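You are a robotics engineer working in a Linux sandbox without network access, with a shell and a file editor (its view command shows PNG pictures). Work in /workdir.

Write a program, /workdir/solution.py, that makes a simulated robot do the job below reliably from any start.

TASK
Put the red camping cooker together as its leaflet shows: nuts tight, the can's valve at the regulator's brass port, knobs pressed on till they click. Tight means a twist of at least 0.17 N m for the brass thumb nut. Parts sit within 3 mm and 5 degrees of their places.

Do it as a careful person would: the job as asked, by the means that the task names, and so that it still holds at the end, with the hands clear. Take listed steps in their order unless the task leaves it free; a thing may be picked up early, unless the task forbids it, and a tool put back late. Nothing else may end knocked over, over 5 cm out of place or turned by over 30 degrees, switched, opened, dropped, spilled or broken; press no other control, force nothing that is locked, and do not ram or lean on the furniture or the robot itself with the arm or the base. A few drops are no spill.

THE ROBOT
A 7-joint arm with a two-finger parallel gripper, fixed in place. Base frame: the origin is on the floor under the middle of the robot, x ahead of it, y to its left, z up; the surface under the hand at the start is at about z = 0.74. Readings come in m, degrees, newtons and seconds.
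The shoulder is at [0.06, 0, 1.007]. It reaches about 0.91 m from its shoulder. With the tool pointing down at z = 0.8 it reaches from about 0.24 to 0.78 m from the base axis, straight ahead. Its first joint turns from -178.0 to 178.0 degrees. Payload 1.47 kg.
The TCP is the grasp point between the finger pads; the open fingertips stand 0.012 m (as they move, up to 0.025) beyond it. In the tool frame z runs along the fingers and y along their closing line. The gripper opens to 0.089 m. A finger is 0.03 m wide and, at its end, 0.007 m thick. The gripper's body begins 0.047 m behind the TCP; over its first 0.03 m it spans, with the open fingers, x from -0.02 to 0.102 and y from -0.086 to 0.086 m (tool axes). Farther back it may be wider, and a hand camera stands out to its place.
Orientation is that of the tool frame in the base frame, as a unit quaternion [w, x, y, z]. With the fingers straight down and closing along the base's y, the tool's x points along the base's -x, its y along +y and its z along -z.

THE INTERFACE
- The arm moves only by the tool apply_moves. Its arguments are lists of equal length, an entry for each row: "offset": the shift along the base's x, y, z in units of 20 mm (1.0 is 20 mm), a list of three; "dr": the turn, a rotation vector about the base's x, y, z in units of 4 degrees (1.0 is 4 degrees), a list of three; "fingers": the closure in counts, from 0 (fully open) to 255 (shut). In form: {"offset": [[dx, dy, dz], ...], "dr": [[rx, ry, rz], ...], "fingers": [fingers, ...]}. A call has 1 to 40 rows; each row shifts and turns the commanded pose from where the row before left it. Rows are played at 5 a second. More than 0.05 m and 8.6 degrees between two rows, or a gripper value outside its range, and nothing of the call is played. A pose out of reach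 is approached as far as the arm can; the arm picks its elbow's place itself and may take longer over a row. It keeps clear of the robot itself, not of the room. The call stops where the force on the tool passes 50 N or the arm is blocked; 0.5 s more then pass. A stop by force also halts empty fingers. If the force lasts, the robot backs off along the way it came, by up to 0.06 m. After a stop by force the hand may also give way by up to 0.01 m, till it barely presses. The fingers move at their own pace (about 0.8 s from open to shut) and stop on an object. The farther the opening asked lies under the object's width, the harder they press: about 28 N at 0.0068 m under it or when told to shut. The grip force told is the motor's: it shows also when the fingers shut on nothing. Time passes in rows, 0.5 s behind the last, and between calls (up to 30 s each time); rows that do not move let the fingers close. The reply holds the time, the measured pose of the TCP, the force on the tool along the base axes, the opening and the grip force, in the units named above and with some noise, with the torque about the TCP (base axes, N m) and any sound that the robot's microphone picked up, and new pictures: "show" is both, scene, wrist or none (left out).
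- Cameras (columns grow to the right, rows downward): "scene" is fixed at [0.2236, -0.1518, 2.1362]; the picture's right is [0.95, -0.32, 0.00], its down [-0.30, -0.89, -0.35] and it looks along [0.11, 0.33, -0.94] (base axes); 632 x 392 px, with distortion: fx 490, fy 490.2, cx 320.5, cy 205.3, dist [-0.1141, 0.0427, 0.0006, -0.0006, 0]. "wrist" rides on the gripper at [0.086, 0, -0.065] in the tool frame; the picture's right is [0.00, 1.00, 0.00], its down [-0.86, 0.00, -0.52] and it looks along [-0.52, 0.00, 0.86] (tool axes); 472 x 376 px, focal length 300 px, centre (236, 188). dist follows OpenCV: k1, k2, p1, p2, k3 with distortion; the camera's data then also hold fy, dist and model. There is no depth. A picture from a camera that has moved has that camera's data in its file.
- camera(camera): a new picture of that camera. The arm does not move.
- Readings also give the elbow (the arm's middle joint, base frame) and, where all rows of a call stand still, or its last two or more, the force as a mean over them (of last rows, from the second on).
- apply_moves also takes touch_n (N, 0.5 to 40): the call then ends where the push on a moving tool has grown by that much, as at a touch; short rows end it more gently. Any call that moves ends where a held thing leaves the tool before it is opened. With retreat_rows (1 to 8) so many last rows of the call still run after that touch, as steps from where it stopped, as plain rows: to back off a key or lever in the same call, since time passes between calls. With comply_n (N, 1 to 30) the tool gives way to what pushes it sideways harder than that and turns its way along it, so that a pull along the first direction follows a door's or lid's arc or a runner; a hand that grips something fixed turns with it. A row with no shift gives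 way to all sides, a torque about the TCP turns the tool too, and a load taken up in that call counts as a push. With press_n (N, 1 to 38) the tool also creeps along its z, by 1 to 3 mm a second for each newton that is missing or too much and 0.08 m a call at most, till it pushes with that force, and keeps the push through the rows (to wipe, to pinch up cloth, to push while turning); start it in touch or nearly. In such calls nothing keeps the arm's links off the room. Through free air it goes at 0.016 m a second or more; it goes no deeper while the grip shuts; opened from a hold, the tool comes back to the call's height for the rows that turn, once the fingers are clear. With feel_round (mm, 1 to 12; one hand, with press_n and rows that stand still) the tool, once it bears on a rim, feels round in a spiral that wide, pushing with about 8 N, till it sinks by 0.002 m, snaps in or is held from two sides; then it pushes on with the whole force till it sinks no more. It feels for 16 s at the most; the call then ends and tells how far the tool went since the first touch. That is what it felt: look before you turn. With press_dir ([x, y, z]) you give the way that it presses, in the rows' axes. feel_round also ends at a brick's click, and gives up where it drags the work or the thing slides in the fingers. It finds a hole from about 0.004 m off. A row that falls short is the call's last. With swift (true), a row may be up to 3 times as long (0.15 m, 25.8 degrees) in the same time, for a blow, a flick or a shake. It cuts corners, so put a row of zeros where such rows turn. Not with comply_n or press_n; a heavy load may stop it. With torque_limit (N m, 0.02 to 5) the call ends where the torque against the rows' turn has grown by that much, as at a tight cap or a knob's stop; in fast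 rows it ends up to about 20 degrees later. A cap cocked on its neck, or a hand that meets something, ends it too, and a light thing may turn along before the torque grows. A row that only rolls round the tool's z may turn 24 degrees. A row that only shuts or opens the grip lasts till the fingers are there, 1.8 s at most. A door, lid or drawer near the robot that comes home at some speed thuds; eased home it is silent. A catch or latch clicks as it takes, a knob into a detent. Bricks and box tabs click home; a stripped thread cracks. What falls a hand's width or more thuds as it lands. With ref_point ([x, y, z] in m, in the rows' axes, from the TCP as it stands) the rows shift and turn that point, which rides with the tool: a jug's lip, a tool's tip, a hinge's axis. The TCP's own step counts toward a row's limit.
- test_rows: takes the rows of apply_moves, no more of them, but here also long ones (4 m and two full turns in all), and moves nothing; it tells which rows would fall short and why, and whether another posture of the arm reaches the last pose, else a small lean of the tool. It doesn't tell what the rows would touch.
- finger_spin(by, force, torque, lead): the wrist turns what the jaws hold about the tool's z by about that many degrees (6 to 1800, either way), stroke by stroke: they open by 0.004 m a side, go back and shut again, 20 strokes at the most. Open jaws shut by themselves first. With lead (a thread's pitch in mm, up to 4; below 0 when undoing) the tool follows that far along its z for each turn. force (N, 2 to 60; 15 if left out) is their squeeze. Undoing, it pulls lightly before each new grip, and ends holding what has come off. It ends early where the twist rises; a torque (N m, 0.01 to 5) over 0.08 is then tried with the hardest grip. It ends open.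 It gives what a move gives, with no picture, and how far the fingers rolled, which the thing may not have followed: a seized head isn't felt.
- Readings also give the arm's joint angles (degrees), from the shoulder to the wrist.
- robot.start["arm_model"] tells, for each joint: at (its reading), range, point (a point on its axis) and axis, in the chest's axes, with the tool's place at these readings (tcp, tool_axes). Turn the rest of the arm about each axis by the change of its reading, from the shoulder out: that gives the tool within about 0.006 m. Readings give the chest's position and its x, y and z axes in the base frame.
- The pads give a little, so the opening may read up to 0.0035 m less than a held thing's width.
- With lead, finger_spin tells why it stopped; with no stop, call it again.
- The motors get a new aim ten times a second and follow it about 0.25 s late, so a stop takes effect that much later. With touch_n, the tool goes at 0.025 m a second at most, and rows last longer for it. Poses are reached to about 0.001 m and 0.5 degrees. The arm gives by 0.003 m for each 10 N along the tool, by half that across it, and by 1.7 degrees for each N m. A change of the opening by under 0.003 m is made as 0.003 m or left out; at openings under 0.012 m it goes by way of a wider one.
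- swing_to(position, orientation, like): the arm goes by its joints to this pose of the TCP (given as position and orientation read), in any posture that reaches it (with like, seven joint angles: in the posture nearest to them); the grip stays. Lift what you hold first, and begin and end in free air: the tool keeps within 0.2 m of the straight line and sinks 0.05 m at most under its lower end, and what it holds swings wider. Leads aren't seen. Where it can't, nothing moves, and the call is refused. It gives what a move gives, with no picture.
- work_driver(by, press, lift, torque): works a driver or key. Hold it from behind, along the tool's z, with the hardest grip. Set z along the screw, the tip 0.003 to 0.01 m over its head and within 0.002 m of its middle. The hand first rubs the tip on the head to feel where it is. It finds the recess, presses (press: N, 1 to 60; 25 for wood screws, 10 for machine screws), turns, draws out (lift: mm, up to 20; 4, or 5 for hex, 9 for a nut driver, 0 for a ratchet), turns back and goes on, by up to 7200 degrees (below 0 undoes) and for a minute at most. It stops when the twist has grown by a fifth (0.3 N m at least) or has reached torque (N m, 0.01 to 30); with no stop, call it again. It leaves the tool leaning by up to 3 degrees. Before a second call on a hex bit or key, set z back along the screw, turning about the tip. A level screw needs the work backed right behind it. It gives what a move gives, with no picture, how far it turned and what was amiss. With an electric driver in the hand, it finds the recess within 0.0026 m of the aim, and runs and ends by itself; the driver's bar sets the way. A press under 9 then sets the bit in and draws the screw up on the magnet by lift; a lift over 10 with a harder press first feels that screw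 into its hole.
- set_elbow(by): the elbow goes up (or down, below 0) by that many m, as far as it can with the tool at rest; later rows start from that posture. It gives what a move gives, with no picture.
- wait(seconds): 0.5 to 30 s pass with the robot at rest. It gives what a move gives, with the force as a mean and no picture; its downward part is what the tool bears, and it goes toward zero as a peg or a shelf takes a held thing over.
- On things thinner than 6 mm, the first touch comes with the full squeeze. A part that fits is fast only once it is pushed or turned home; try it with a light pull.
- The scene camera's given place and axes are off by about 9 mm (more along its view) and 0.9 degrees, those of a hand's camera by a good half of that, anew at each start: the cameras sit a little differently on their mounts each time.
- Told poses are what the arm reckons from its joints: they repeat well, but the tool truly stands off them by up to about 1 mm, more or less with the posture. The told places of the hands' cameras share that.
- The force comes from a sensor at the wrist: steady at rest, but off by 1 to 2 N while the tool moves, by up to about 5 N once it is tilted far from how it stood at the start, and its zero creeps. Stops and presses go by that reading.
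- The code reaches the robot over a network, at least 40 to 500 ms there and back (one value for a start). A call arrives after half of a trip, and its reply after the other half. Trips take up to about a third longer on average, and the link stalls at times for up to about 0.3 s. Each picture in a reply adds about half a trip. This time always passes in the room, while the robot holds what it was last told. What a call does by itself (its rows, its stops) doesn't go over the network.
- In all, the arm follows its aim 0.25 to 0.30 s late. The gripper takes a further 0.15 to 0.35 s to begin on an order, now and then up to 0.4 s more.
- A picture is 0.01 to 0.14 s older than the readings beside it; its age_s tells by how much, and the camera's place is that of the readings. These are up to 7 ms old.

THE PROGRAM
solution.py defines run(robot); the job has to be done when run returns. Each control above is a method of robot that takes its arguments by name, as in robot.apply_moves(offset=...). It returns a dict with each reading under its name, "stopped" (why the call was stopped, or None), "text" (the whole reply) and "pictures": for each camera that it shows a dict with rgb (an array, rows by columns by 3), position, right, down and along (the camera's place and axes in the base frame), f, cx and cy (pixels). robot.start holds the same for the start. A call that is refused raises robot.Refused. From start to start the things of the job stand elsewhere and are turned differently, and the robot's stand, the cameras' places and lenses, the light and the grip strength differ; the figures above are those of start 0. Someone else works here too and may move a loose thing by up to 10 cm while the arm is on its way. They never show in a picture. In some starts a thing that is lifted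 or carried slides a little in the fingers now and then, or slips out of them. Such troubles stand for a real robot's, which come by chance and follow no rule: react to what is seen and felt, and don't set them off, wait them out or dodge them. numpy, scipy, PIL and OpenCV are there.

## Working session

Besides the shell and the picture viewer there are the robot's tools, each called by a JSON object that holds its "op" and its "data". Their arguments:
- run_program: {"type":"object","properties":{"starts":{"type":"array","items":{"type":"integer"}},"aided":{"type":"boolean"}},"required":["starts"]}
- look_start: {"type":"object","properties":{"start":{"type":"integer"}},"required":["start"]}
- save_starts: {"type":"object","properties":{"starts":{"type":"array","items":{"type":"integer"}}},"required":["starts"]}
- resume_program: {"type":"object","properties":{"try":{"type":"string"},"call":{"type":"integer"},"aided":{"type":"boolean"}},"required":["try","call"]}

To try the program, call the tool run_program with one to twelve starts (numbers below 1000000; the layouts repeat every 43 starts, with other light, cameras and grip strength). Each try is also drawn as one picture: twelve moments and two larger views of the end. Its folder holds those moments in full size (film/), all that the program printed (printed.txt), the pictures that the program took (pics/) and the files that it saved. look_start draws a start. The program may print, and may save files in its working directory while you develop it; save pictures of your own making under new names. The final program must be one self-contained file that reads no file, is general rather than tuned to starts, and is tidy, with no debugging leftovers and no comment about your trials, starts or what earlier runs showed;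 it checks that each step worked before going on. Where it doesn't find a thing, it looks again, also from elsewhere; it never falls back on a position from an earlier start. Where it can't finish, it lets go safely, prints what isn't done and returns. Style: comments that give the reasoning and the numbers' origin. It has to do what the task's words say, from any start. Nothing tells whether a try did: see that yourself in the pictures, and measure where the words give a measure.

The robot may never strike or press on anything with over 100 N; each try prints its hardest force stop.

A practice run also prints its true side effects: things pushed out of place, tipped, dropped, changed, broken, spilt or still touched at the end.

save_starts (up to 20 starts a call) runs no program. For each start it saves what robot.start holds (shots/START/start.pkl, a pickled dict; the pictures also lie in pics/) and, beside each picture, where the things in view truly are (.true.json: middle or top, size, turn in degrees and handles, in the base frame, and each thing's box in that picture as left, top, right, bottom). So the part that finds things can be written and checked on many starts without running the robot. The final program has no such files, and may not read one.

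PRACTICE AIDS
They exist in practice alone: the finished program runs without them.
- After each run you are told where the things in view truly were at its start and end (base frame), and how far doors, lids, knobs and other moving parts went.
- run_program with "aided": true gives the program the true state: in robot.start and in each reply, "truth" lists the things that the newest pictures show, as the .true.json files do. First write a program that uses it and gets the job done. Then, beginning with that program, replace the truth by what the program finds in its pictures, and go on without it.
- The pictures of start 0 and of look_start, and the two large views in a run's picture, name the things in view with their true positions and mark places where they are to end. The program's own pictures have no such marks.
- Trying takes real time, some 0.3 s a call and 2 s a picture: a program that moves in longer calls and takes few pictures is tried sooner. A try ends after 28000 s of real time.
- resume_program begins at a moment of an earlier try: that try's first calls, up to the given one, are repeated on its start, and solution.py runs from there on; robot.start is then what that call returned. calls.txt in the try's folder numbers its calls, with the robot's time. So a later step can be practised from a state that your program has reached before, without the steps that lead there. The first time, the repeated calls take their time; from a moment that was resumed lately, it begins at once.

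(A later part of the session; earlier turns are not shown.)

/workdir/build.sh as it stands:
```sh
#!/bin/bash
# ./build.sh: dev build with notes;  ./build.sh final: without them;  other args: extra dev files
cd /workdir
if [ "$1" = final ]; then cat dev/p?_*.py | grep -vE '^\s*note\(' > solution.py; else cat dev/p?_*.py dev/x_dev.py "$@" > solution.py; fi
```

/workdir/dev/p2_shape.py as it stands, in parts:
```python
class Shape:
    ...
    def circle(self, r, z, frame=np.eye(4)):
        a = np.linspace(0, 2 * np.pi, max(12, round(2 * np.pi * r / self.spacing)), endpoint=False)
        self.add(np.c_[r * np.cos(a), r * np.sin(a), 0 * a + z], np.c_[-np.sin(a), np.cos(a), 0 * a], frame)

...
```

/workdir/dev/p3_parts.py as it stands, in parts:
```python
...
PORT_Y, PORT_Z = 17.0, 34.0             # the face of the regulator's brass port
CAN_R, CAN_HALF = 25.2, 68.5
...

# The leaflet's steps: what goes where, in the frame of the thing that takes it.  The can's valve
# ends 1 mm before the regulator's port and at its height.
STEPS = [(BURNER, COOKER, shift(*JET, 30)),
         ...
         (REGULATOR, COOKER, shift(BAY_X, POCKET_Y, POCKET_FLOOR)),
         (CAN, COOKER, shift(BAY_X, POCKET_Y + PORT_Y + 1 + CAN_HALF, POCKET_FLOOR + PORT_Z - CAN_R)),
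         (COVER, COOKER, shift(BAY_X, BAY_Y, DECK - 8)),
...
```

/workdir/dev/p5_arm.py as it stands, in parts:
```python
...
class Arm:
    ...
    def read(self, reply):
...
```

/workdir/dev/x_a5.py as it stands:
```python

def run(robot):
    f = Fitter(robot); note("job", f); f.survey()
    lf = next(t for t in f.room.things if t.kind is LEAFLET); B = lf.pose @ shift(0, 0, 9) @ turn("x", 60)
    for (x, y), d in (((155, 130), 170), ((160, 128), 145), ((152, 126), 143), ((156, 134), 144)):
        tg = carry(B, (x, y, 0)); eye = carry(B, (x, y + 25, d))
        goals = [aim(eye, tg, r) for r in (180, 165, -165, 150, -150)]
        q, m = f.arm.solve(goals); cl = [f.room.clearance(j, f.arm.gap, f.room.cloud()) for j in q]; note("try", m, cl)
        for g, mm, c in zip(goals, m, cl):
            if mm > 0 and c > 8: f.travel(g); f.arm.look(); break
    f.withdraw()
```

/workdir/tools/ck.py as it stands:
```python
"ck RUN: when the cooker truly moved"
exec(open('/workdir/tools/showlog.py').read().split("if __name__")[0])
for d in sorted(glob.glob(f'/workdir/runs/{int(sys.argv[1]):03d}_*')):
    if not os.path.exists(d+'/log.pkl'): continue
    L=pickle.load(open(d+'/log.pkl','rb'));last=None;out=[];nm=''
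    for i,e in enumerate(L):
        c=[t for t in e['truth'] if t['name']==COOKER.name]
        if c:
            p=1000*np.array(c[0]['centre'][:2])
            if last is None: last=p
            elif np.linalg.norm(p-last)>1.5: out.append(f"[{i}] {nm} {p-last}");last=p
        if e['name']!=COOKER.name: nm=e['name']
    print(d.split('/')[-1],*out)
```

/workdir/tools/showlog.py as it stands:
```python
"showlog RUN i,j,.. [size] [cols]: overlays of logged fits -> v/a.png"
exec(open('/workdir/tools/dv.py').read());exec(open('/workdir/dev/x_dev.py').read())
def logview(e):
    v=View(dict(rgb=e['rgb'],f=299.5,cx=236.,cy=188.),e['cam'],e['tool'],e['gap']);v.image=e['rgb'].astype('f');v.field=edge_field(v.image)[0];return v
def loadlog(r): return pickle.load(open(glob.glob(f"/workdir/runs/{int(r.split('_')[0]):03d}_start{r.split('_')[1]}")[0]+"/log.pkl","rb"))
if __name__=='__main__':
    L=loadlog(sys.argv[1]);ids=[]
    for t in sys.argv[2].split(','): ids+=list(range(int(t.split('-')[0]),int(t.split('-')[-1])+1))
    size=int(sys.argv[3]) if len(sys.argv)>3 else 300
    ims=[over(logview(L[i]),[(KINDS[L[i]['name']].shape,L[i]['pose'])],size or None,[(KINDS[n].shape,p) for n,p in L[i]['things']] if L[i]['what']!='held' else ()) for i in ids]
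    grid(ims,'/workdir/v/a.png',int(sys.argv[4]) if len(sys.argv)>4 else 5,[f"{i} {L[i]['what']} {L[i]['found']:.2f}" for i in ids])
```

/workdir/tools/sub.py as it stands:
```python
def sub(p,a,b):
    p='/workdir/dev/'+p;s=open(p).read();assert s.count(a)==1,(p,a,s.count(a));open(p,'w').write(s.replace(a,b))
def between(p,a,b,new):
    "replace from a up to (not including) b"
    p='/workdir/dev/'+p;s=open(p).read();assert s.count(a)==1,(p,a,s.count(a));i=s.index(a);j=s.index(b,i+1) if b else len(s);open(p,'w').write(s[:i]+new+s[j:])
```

{"op": "run_program", "data": {"starts": [2], "aided": true}}

```text
start 2: the program ran to its end; ended at 79 s after 47 calls; force stops 0; side effects: none; picture: runs/021_start2/film.png
truly, at the start (base frame, m): red camping cooker middle [0.514, -0.08, 0.784], turned -92.0 degrees; burner body middle [0.499, 0.151, 0.767], turned -80.0 degrees; brass flame ring middle [0.62, 0.151, 0.749], turned -116.0 degrees; black burner top middle [0.296, 0.028, 0.748], turned -81.0 degrees; steel drip plate middle [0.35, 0.24, 0.748], turned -93.0 degrees; wind guard ring middle [0.575, 0.29, 0.754], turned 119.0 degrees; black pan arm middle [0.301, -0.308, 0.774], turned -90.0 degrees; black pan arm middle [0.343, -0.308, 0.774], turned -90.0 degrees; black pan arm middle [0.385, -0.307, 0.774], turned -90.0 degrees; black pan arm middle [0.427, -0.307, 0.774], turned -90.0 degrees; gas regulator middle [0.301, -0.396, 0.767], turned -111.0 degrees; slim butane can middle [0.563, -0.454, 0.771], turned -101.0 degrees; red bay cover middle [0.618, -0.3, 0.753], turned -96.0 degrees; brass thumb nut middle [0.322, -0.084, 0.751], turned 5.0 degrees; brass thumb nut middle [0.306, -0.135, 0.751], turned 73.0 degrees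; black gas knob middle [0.417, -0.407, 0.75], turned -88.0 degrees
truly, at the end (base frame, m): red camping cooker middle [0.514, -0.08, 0.784], turned -92.0 degrees; burner body middle [0.499, 0.151, 0.767], turned -80.0 degrees; brass flame ring middle [0.62, 0.151, 0.749], turned -116.0 degrees; black burner top middle [0.296, 0.028, 0.748], turned -81.0 degrees; steel drip plate middle [0.35, 0.24, 0.748], turned -93.0 degrees; black pan arm middle [0.301, -0.308, 0.774], turned -90.0 degrees; black pan arm middle [0.343, -0.308, 0.774], turned -90.0 degrees; black pan arm middle [0.385, -0.307, 0.774], turned -90.0 degrees; black pan arm middle [0.427, -0.307, 0.774], turned -90.0 degrees; gas regulator middle [0.301, -0.396, 0.767], turned -111.0 degrees; slim butane can middle [0.563, -0.454, 0.771], turned -101.0 degrees; red bay cover middle [0.618, -0.3, 0.753], turned -96.0 degrees; brass thumb nut middle [0.322, -0.084, 0.751], turned 5.0 degrees; brass thumb nut middle [0.306, -0.135, 0.751], turned 73.0 degrees; black gas knob middle [0.417, -0.407, 0.75], turned -88.0 degrees; orange spark button middle [0.365, -0.423, 0.748], turned -105.0 degrees
```

```bash
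cd /workdir && grep try runs/021_start2/notes.txt | sed 's/np.float64//g' | cut -c1-120; f=$(ls runs/021_start2/pics/*wrist.png | tail -1); echo $f; python - $f <<'E'
import cv2,sys
im=cv2.imread(sys.argv[1]);cv2.imwrite('v/a.png',cv2.resize(im[60:300,100:370][::-1,::-1],None,fx=4,fy=4,interpolation=cv2.INTER_CUBIC))
E
```

```text
  t=54 try [-2.2 -2.9 -2.9 -3.5 -6.3] [(30.0), (29.727313934146537), (30.0), (29.550727881305555), (29.21318467712092)]
  t=54 try [-2.9 -4.6 -2.1 -5.8 -4.1] [(13.381019232804043), (12.320826792842318), (13.04466714162671), (11.308372563322
  t=54 try [-3.7 -5.2 -3.1 -6.1 -5.2] [(12.175611066657439), (10.448445125807211), (11.658938117724539), (10.58468209907
  t=54 try [-3.6 -5.7 -2.4 -6.9 -3.9] [(13.004976770290078), (11.282534062551463), (12.439514258610608), (10.41500630043
runs/021_start2/pics/054_wrist.png
```

View /workdir/v/a.png

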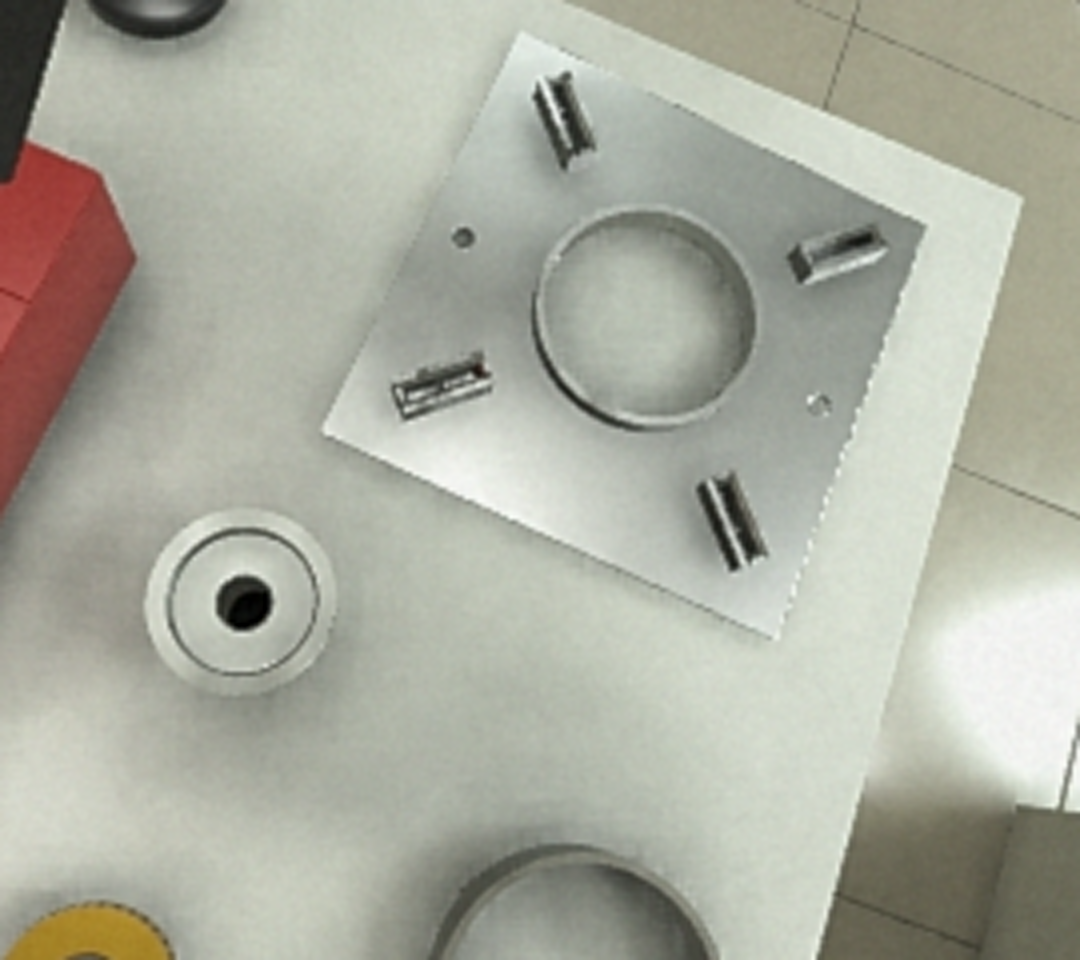

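```bash
cd /workdir && sed -i 's/if mm > 0 and/if mm > -4 and/' dev/x_a5.py && ./build.sh dev/x_a5.py
```

```text
(no output)
```

{"op": "run_program", "data": {"starts": [2], "aided": true}}

```text
start 2: the program ran to its end; ended at 103 s after 66 calls; force stops 0; side effects: none; picture: runs/022_start2/film.png
truly, at the start (base frame, m): red camping cooker middle [0.514, -0.08, 0.784], turned -92.0 degrees; burner body middle [0.499, 0.151, 0.767], turned -80.0 degrees; brass flame ring middle [0.62, 0.151, 0.749], turned -116.0 degrees; black burner top middle [0.296, 0.028, 0.748], turned -81.0 degrees; steel drip plate middle [0.35, 0.24, 0.748], turned -93.0 degrees; wind guard ring middle [0.575, 0.29, 0.754], turned 119.0 degrees; black pan arm middle [0.301, -0.308, 0.774], turned -90.0 degrees; black pan arm middle [0.343, -0.308, 0.774], turned -90.0 degrees; black pan arm middle [0.385, -0.307, 0.774], turned -90.0 degrees; black pan arm middle [0.427, -0.307, 0.774], turned -90.0 degrees; gas regulator middle [0.301, -0.396, 0.767], turned -111.0 degrees; slim butane can middle [0.563, -0.454, 0.771], turned -101.0 degrees; red bay cover middle [0.618, -0.3, 0.753], turned -96.0 degrees; brass thumb nut middle [0.322, -0.084, 0.751], turned 5.0 degrees; brass thumb nut middle [0.306, -0.135, 0.751], turned 73.0 degrees; black gas knob middle [0.417, -0.407, 0.75], turned -88.0 degrees
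truly, at the end (base frame, m): red camping cooker middle [0.514, -0.08, 0.784], turned -92.0 degrees; burner body middle [0.499, 0.151, 0.767], turned -80.0 degrees; brass flame ring middle [0.62, 0.151, 0.749], turned -116.0 degrees; steel drip plate middle [0.35, 0.24, 0.748], turned -93.0 degrees; wind guard ring middle [0.575, 0.29, 0.754], turned 119.0 degrees; black pan arm middle [0.301, -0.308, 0.774], turned -90.0 degrees; black pan arm middle [0.343, -0.308, 0.774], turned -90.0 degrees; black pan arm middle [0.385, -0.307, 0.774], turned -90.0 degrees; black pan arm middle [0.427, -0.307, 0.774], turned -90.0 degrees; gas regulator middle [0.301, -0.396, 0.767], turned -111.0 degrees; slim butane can middle [0.563, -0.454, 0.771], turned -101.0 degrees; red bay cover middle [0.618, -0.3, 0.753], turned -96.0 degrees; black gas knob middle [0.417, -0.407, 0.75], turned -88.0 degrees; orange spark button middle [0.365, -0.423, 0.748], turned -105.0 degrees; blue lock knob middle [0.384, -0.471, 0.752], turned -133.0 degrees; pan arm holder middle [0.364, -0.31, 0.752], turned -90.0 degrees
```

```bash
cd /workdir && ls runs/022_start2/pics/*wrist.png | tail -5;  f=$(ls runs/022_start2/pics/*wrist.png | tail -1); python - $f <<'E'
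import cv2,sys
im=cv2.imread(sys.argv[1]);cv2.imwrite('v/a.png',cv2.resize(im[80:280,110:360][::-1,::-1],None,fx=4,fy=4,interpolation=cv2.INTER_CUBIC))
E
```

```text
runs/022_start2/pics/054_wrist.png
runs/022_start2/pics/060_wrist.png
runs/022_start2/pics/064_wrist.png
runs/022_start2/pics/070_wrist.png
runs/022_start2/pics/076_wrist.png
```

View /workdir/v/a.png

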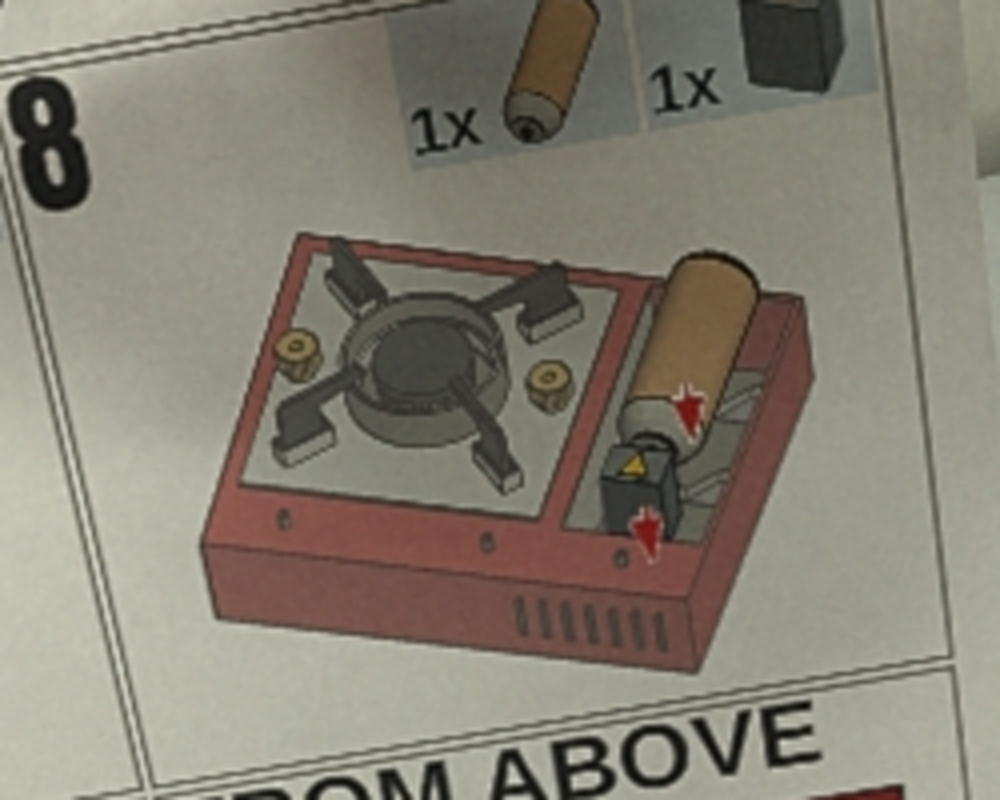

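```bash
cd /workdir && cat > /tmp/m.py <<'E'
import cv2,numpy as np,glob
from scipy.optimize import least_squares,minimize
from scipy.ndimage import map_coordinates
np.set_printoptions(precision=2,suppress=True)
def load(f): return cv2.resize(cv2.imread(f)[80:280,110:360][::-1,::-1],None,fx=4,fy=4,interpolation=cv2.INTER_CUBIC)
fs=sorted(glob.glob('runs/022_start2/pics/*wrist.png'))[-4:];ref=load(fs[-1]);acc=[ref.astype('f')]
sift=cv2.SIFT_create();k0,d0=sift.detectAndCompute(ref,None)
mask=np.zeros(ref.shape[:2],'u1');mask[200:700,170:850]=1
for f in fs[:-1]:
    im=cv2.resize(cv2.imread(f)[::-1,::-1],None,fx=4,fy=4,interpolation=cv2.INTER_CUBIC);k,d=sift.detectAndCompute(im,None)
    m=[a for a,b in cv2.BFMatcher().knnMatch(d0,d,k=2) if a.distance<.7*b.distance]
    H,_=cv2.findHomography(np.float32([k0[a.queryIdx].pt for a in m]),np.float32([k[a.trainIdx].pt for a in m]),cv2.RANSAC,3)
    w=cv2.warpPerspective(im,H,ref.shape[1::-1],flags=cv2.WARP_INVERSE_MAP|cv2.INTER_CUBIC);acc.append(w.astype('f'))
im=np.mean(acc,0);g=np.log(im.mean(2)+10);dark=cv2.GaussianBlur(g,(0,0),5)-cv2.GaussianBlur(g,(0,0),1.2)
X=np.array([(-145,-118,76),(145,-118,76),(145,118,76),(-145,118,76),(-145,-118,4),(145,-118,4),(145,118,4),(-133,-71,79),(43,-71,79),(43,105,79),(-118,17,101),(28,17,101)],float)
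U=np.array([(203,545),(688,598),(803,297),(300,233),(217,616),(698,672),(813,376),(238,486),(541,519),(618,290),(296,346),(549,378)],float)
def pr(p,X): P=np.r_[p,1].reshape(3,4)*np.array([[1,1,1,100],[1,1,1,100],[1e-3,1e-3,1e-3,1]]);h=np.c_[X,np.ones(len(X))]@P.T;return h[:,:2]/h[:,2:]
r=least_squares(lambda p:(pr(p,X)-U).ravel(),np.array([1.7,.4,0,5,.2,-1.3,-1,5,0,0,0]));p=r.x;print('dlt',np.abs(r.fun).max())
def line(a,b,n=40): return np.linspace(a,b,n+4)[2:-2]
def circ(c,r,a0=0,a1=360,ax='z',n=30):
    a=np.radians(np.linspace(a0,a1,n));return np.array(c)+r*(np.c_[np.cos(a),np.sin(a),0*a] if ax=='z' else np.c_[np.cos(a),0*a,np.sin(a)])
C=np.vstack([line(X[i],X[j]) for i,j in((0,1),(1,2),(3,0),(4,5),(5,6),(0,4),(1,5),(2,6),(7,8),(8,9))]+[line((-145,118,76),(50,118,76)),circ((-118,17,101),12.2),circ((28,17,101),12.2),circ((-45,17,107),46)])
def sc(p,P): u=pr(p,P);return map_coordinates(dark,u.T[::-1],order=1).mean()
J=np.array([(pr(p+1e-4*e,C)-pr(p,C)).ravel()/1e-4 for e in np.eye(11)]);W=np.linalg.inv(np.linalg.cholesky(J@J.T/len(C))).T
o=minimize(lambda q:-sc(p+W@q,C),np.zeros(11),method='Powell');p=p+W@o.x;print('cooker',-o.fun)
def reg(y,z): T=np.array([(81.5,y-13,z),(117.5,y-13,z),(117.5,y+13,z),(81.5,y+13,z)]);return np.vstack([line(T[i],T[(i+1)%4],12) for i in range(4)]+[line(T[i],T[i]-(0,0,40),14) for i in (0,1)])
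def grid(f,ys,zs):
    S=np.array([[sc(p,f(y,z)) for z in zs] for y in ys]);i,j=np.unravel_index(S.argmax(),S.shape);return ys[i],zs[j],round(S.max(),3)
print('reg free',grid(reg,np.arange(-60,-42,.25),np.arange(100,150,.25)));_,zr,s=grid(reg,[-51],np.arange(100,150,.25));print('reg lift',zr-66,s)
yy=lambda y,z:circ((99.5,y-41.5,z),25.2,60,170,'y')
end=lambda y,z:circ((99.5,y+66,z),25,10,140,'y')
col=lambda y,z:circ((99.5,y-61.5,z),14,0,160,'y')
zc=46+zr-66
for n,f in (('shoulder',yy),('end',end),('collar',col)): print(n,grid(f,np.arange(26,48,.25),[zc]))
d=np.cross(*( (np.r_[p,1].reshape(3,4)[:2,:3])));a0=np.degrees(np.arctan2(d[2],d[0]))
sil=lambda y,z:np.vstack([line((99.5+25.2*np.cos(a),y-35,z+25.2*np.sin(a)),(99.5+25.2*np.cos(a),y+60,z+25.2*np.sin(a))) for a in np.radians([a0+90,a0-90])])
print('silhouette lift',grid(sil,[36],np.arange(80,130,.25))[1]-46)
v=cv2.resize(im[220:600,520:860].clip(0,255).astype('u1'),None,fx=2.2,fy=2.2,interpolation=cv2.INTER_CUBIC)
for P in (C,reg(-51,zr),yy(35.5,zc),end(35.5,zc),col(35.5,zc),sil(35.5,zc),circ((99.5,35.5+68.5,zc),23,10,140,'y')):
    for u in (pr(p,P)-(520,220)+.5)*2.2-.5: cv2.circle(v,tuple(int(x*8) for x in u),10,(255,255,0),-1,cv2.LINE_AA,3)
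cv2.imwrite('v/a.png',v)
E
python /tmp/m.py
```

```text
dlt 2.6653135683855567
cooker 0.1688057
reg free (np.float64(-51.25), np.float64(117.0), np.float32(0.15))
reg lift 50.75 0.149
shoulder (np.float64(38.0), np.float64(96.75), np.float32(0.221))
end (np.float64(37.75), np.float64(96.75), np.float32(0.532))
collar (np.float64(38.5), np.float64(96.75), np.float32(0.36))
silhouette lift 49.0
```

View /workdir/v/a.png

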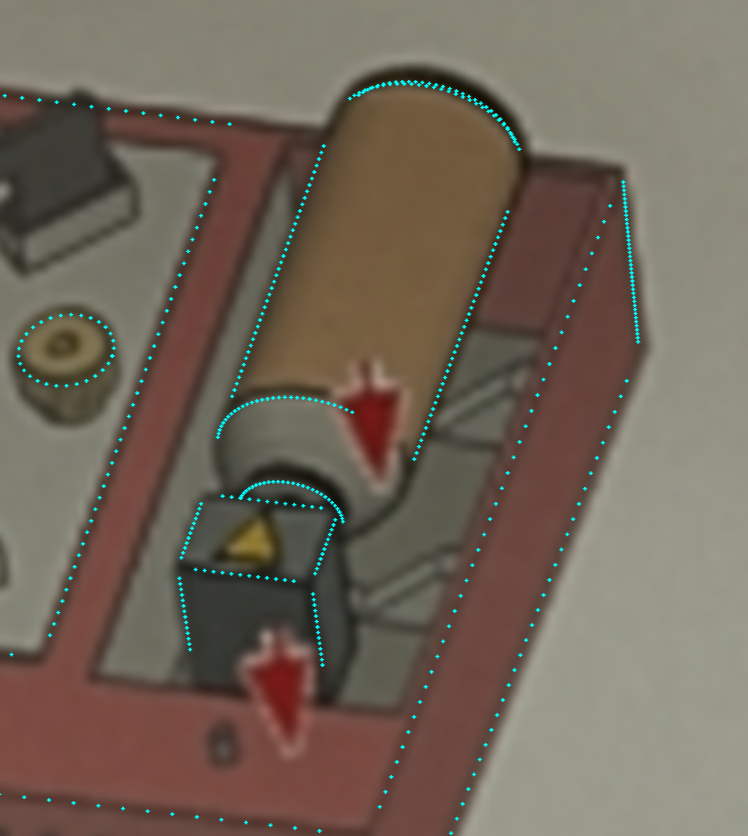

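```bash
cd /workdir && python - <<'E'
exec(open('/workdir/tools/sub.py').read())
sub('p3_parts.py','POCKET_Y + PORT_Y + 1 + CAN_HALF','POCKET_Y + PORT_Y + 3 + CAN_HALF')
sub('p3_parts.py','''The can's valve
# ends 1 mm before the regulator's port and at its height.''','''As it is drawn there,
# the can's valve ends 3 mm before the regulator's port and at its height.''')
E
cat > tools/sum.sh <<'E'
#!/bin/bash
# sum.sh RUN: unusual events per start
for d in /workdir/runs/$(printf %03d $1)_start*; do echo "== ${d##*_} $(tail -1 $d/notes.txt) minfound $(grep ' sits ' $d/notes.txt | awk '{print $NF}' | sort | head -1)"; grep -E "TROUBLE|SEATED|early|DROPPED|SHIFTED" $d/notes.txt | sed -E 's/ +/ /g; s/-0\. /0. /g; s/; the commanded pose is now the measured one//; s/stopped in row [0-9]+: //' | cut -c1-${2:-130} | head -${3:-8}; done
E
chmod +x tools/sum.sh; ./build.sh && python -c "import solution"
```

```text
(no output)
```

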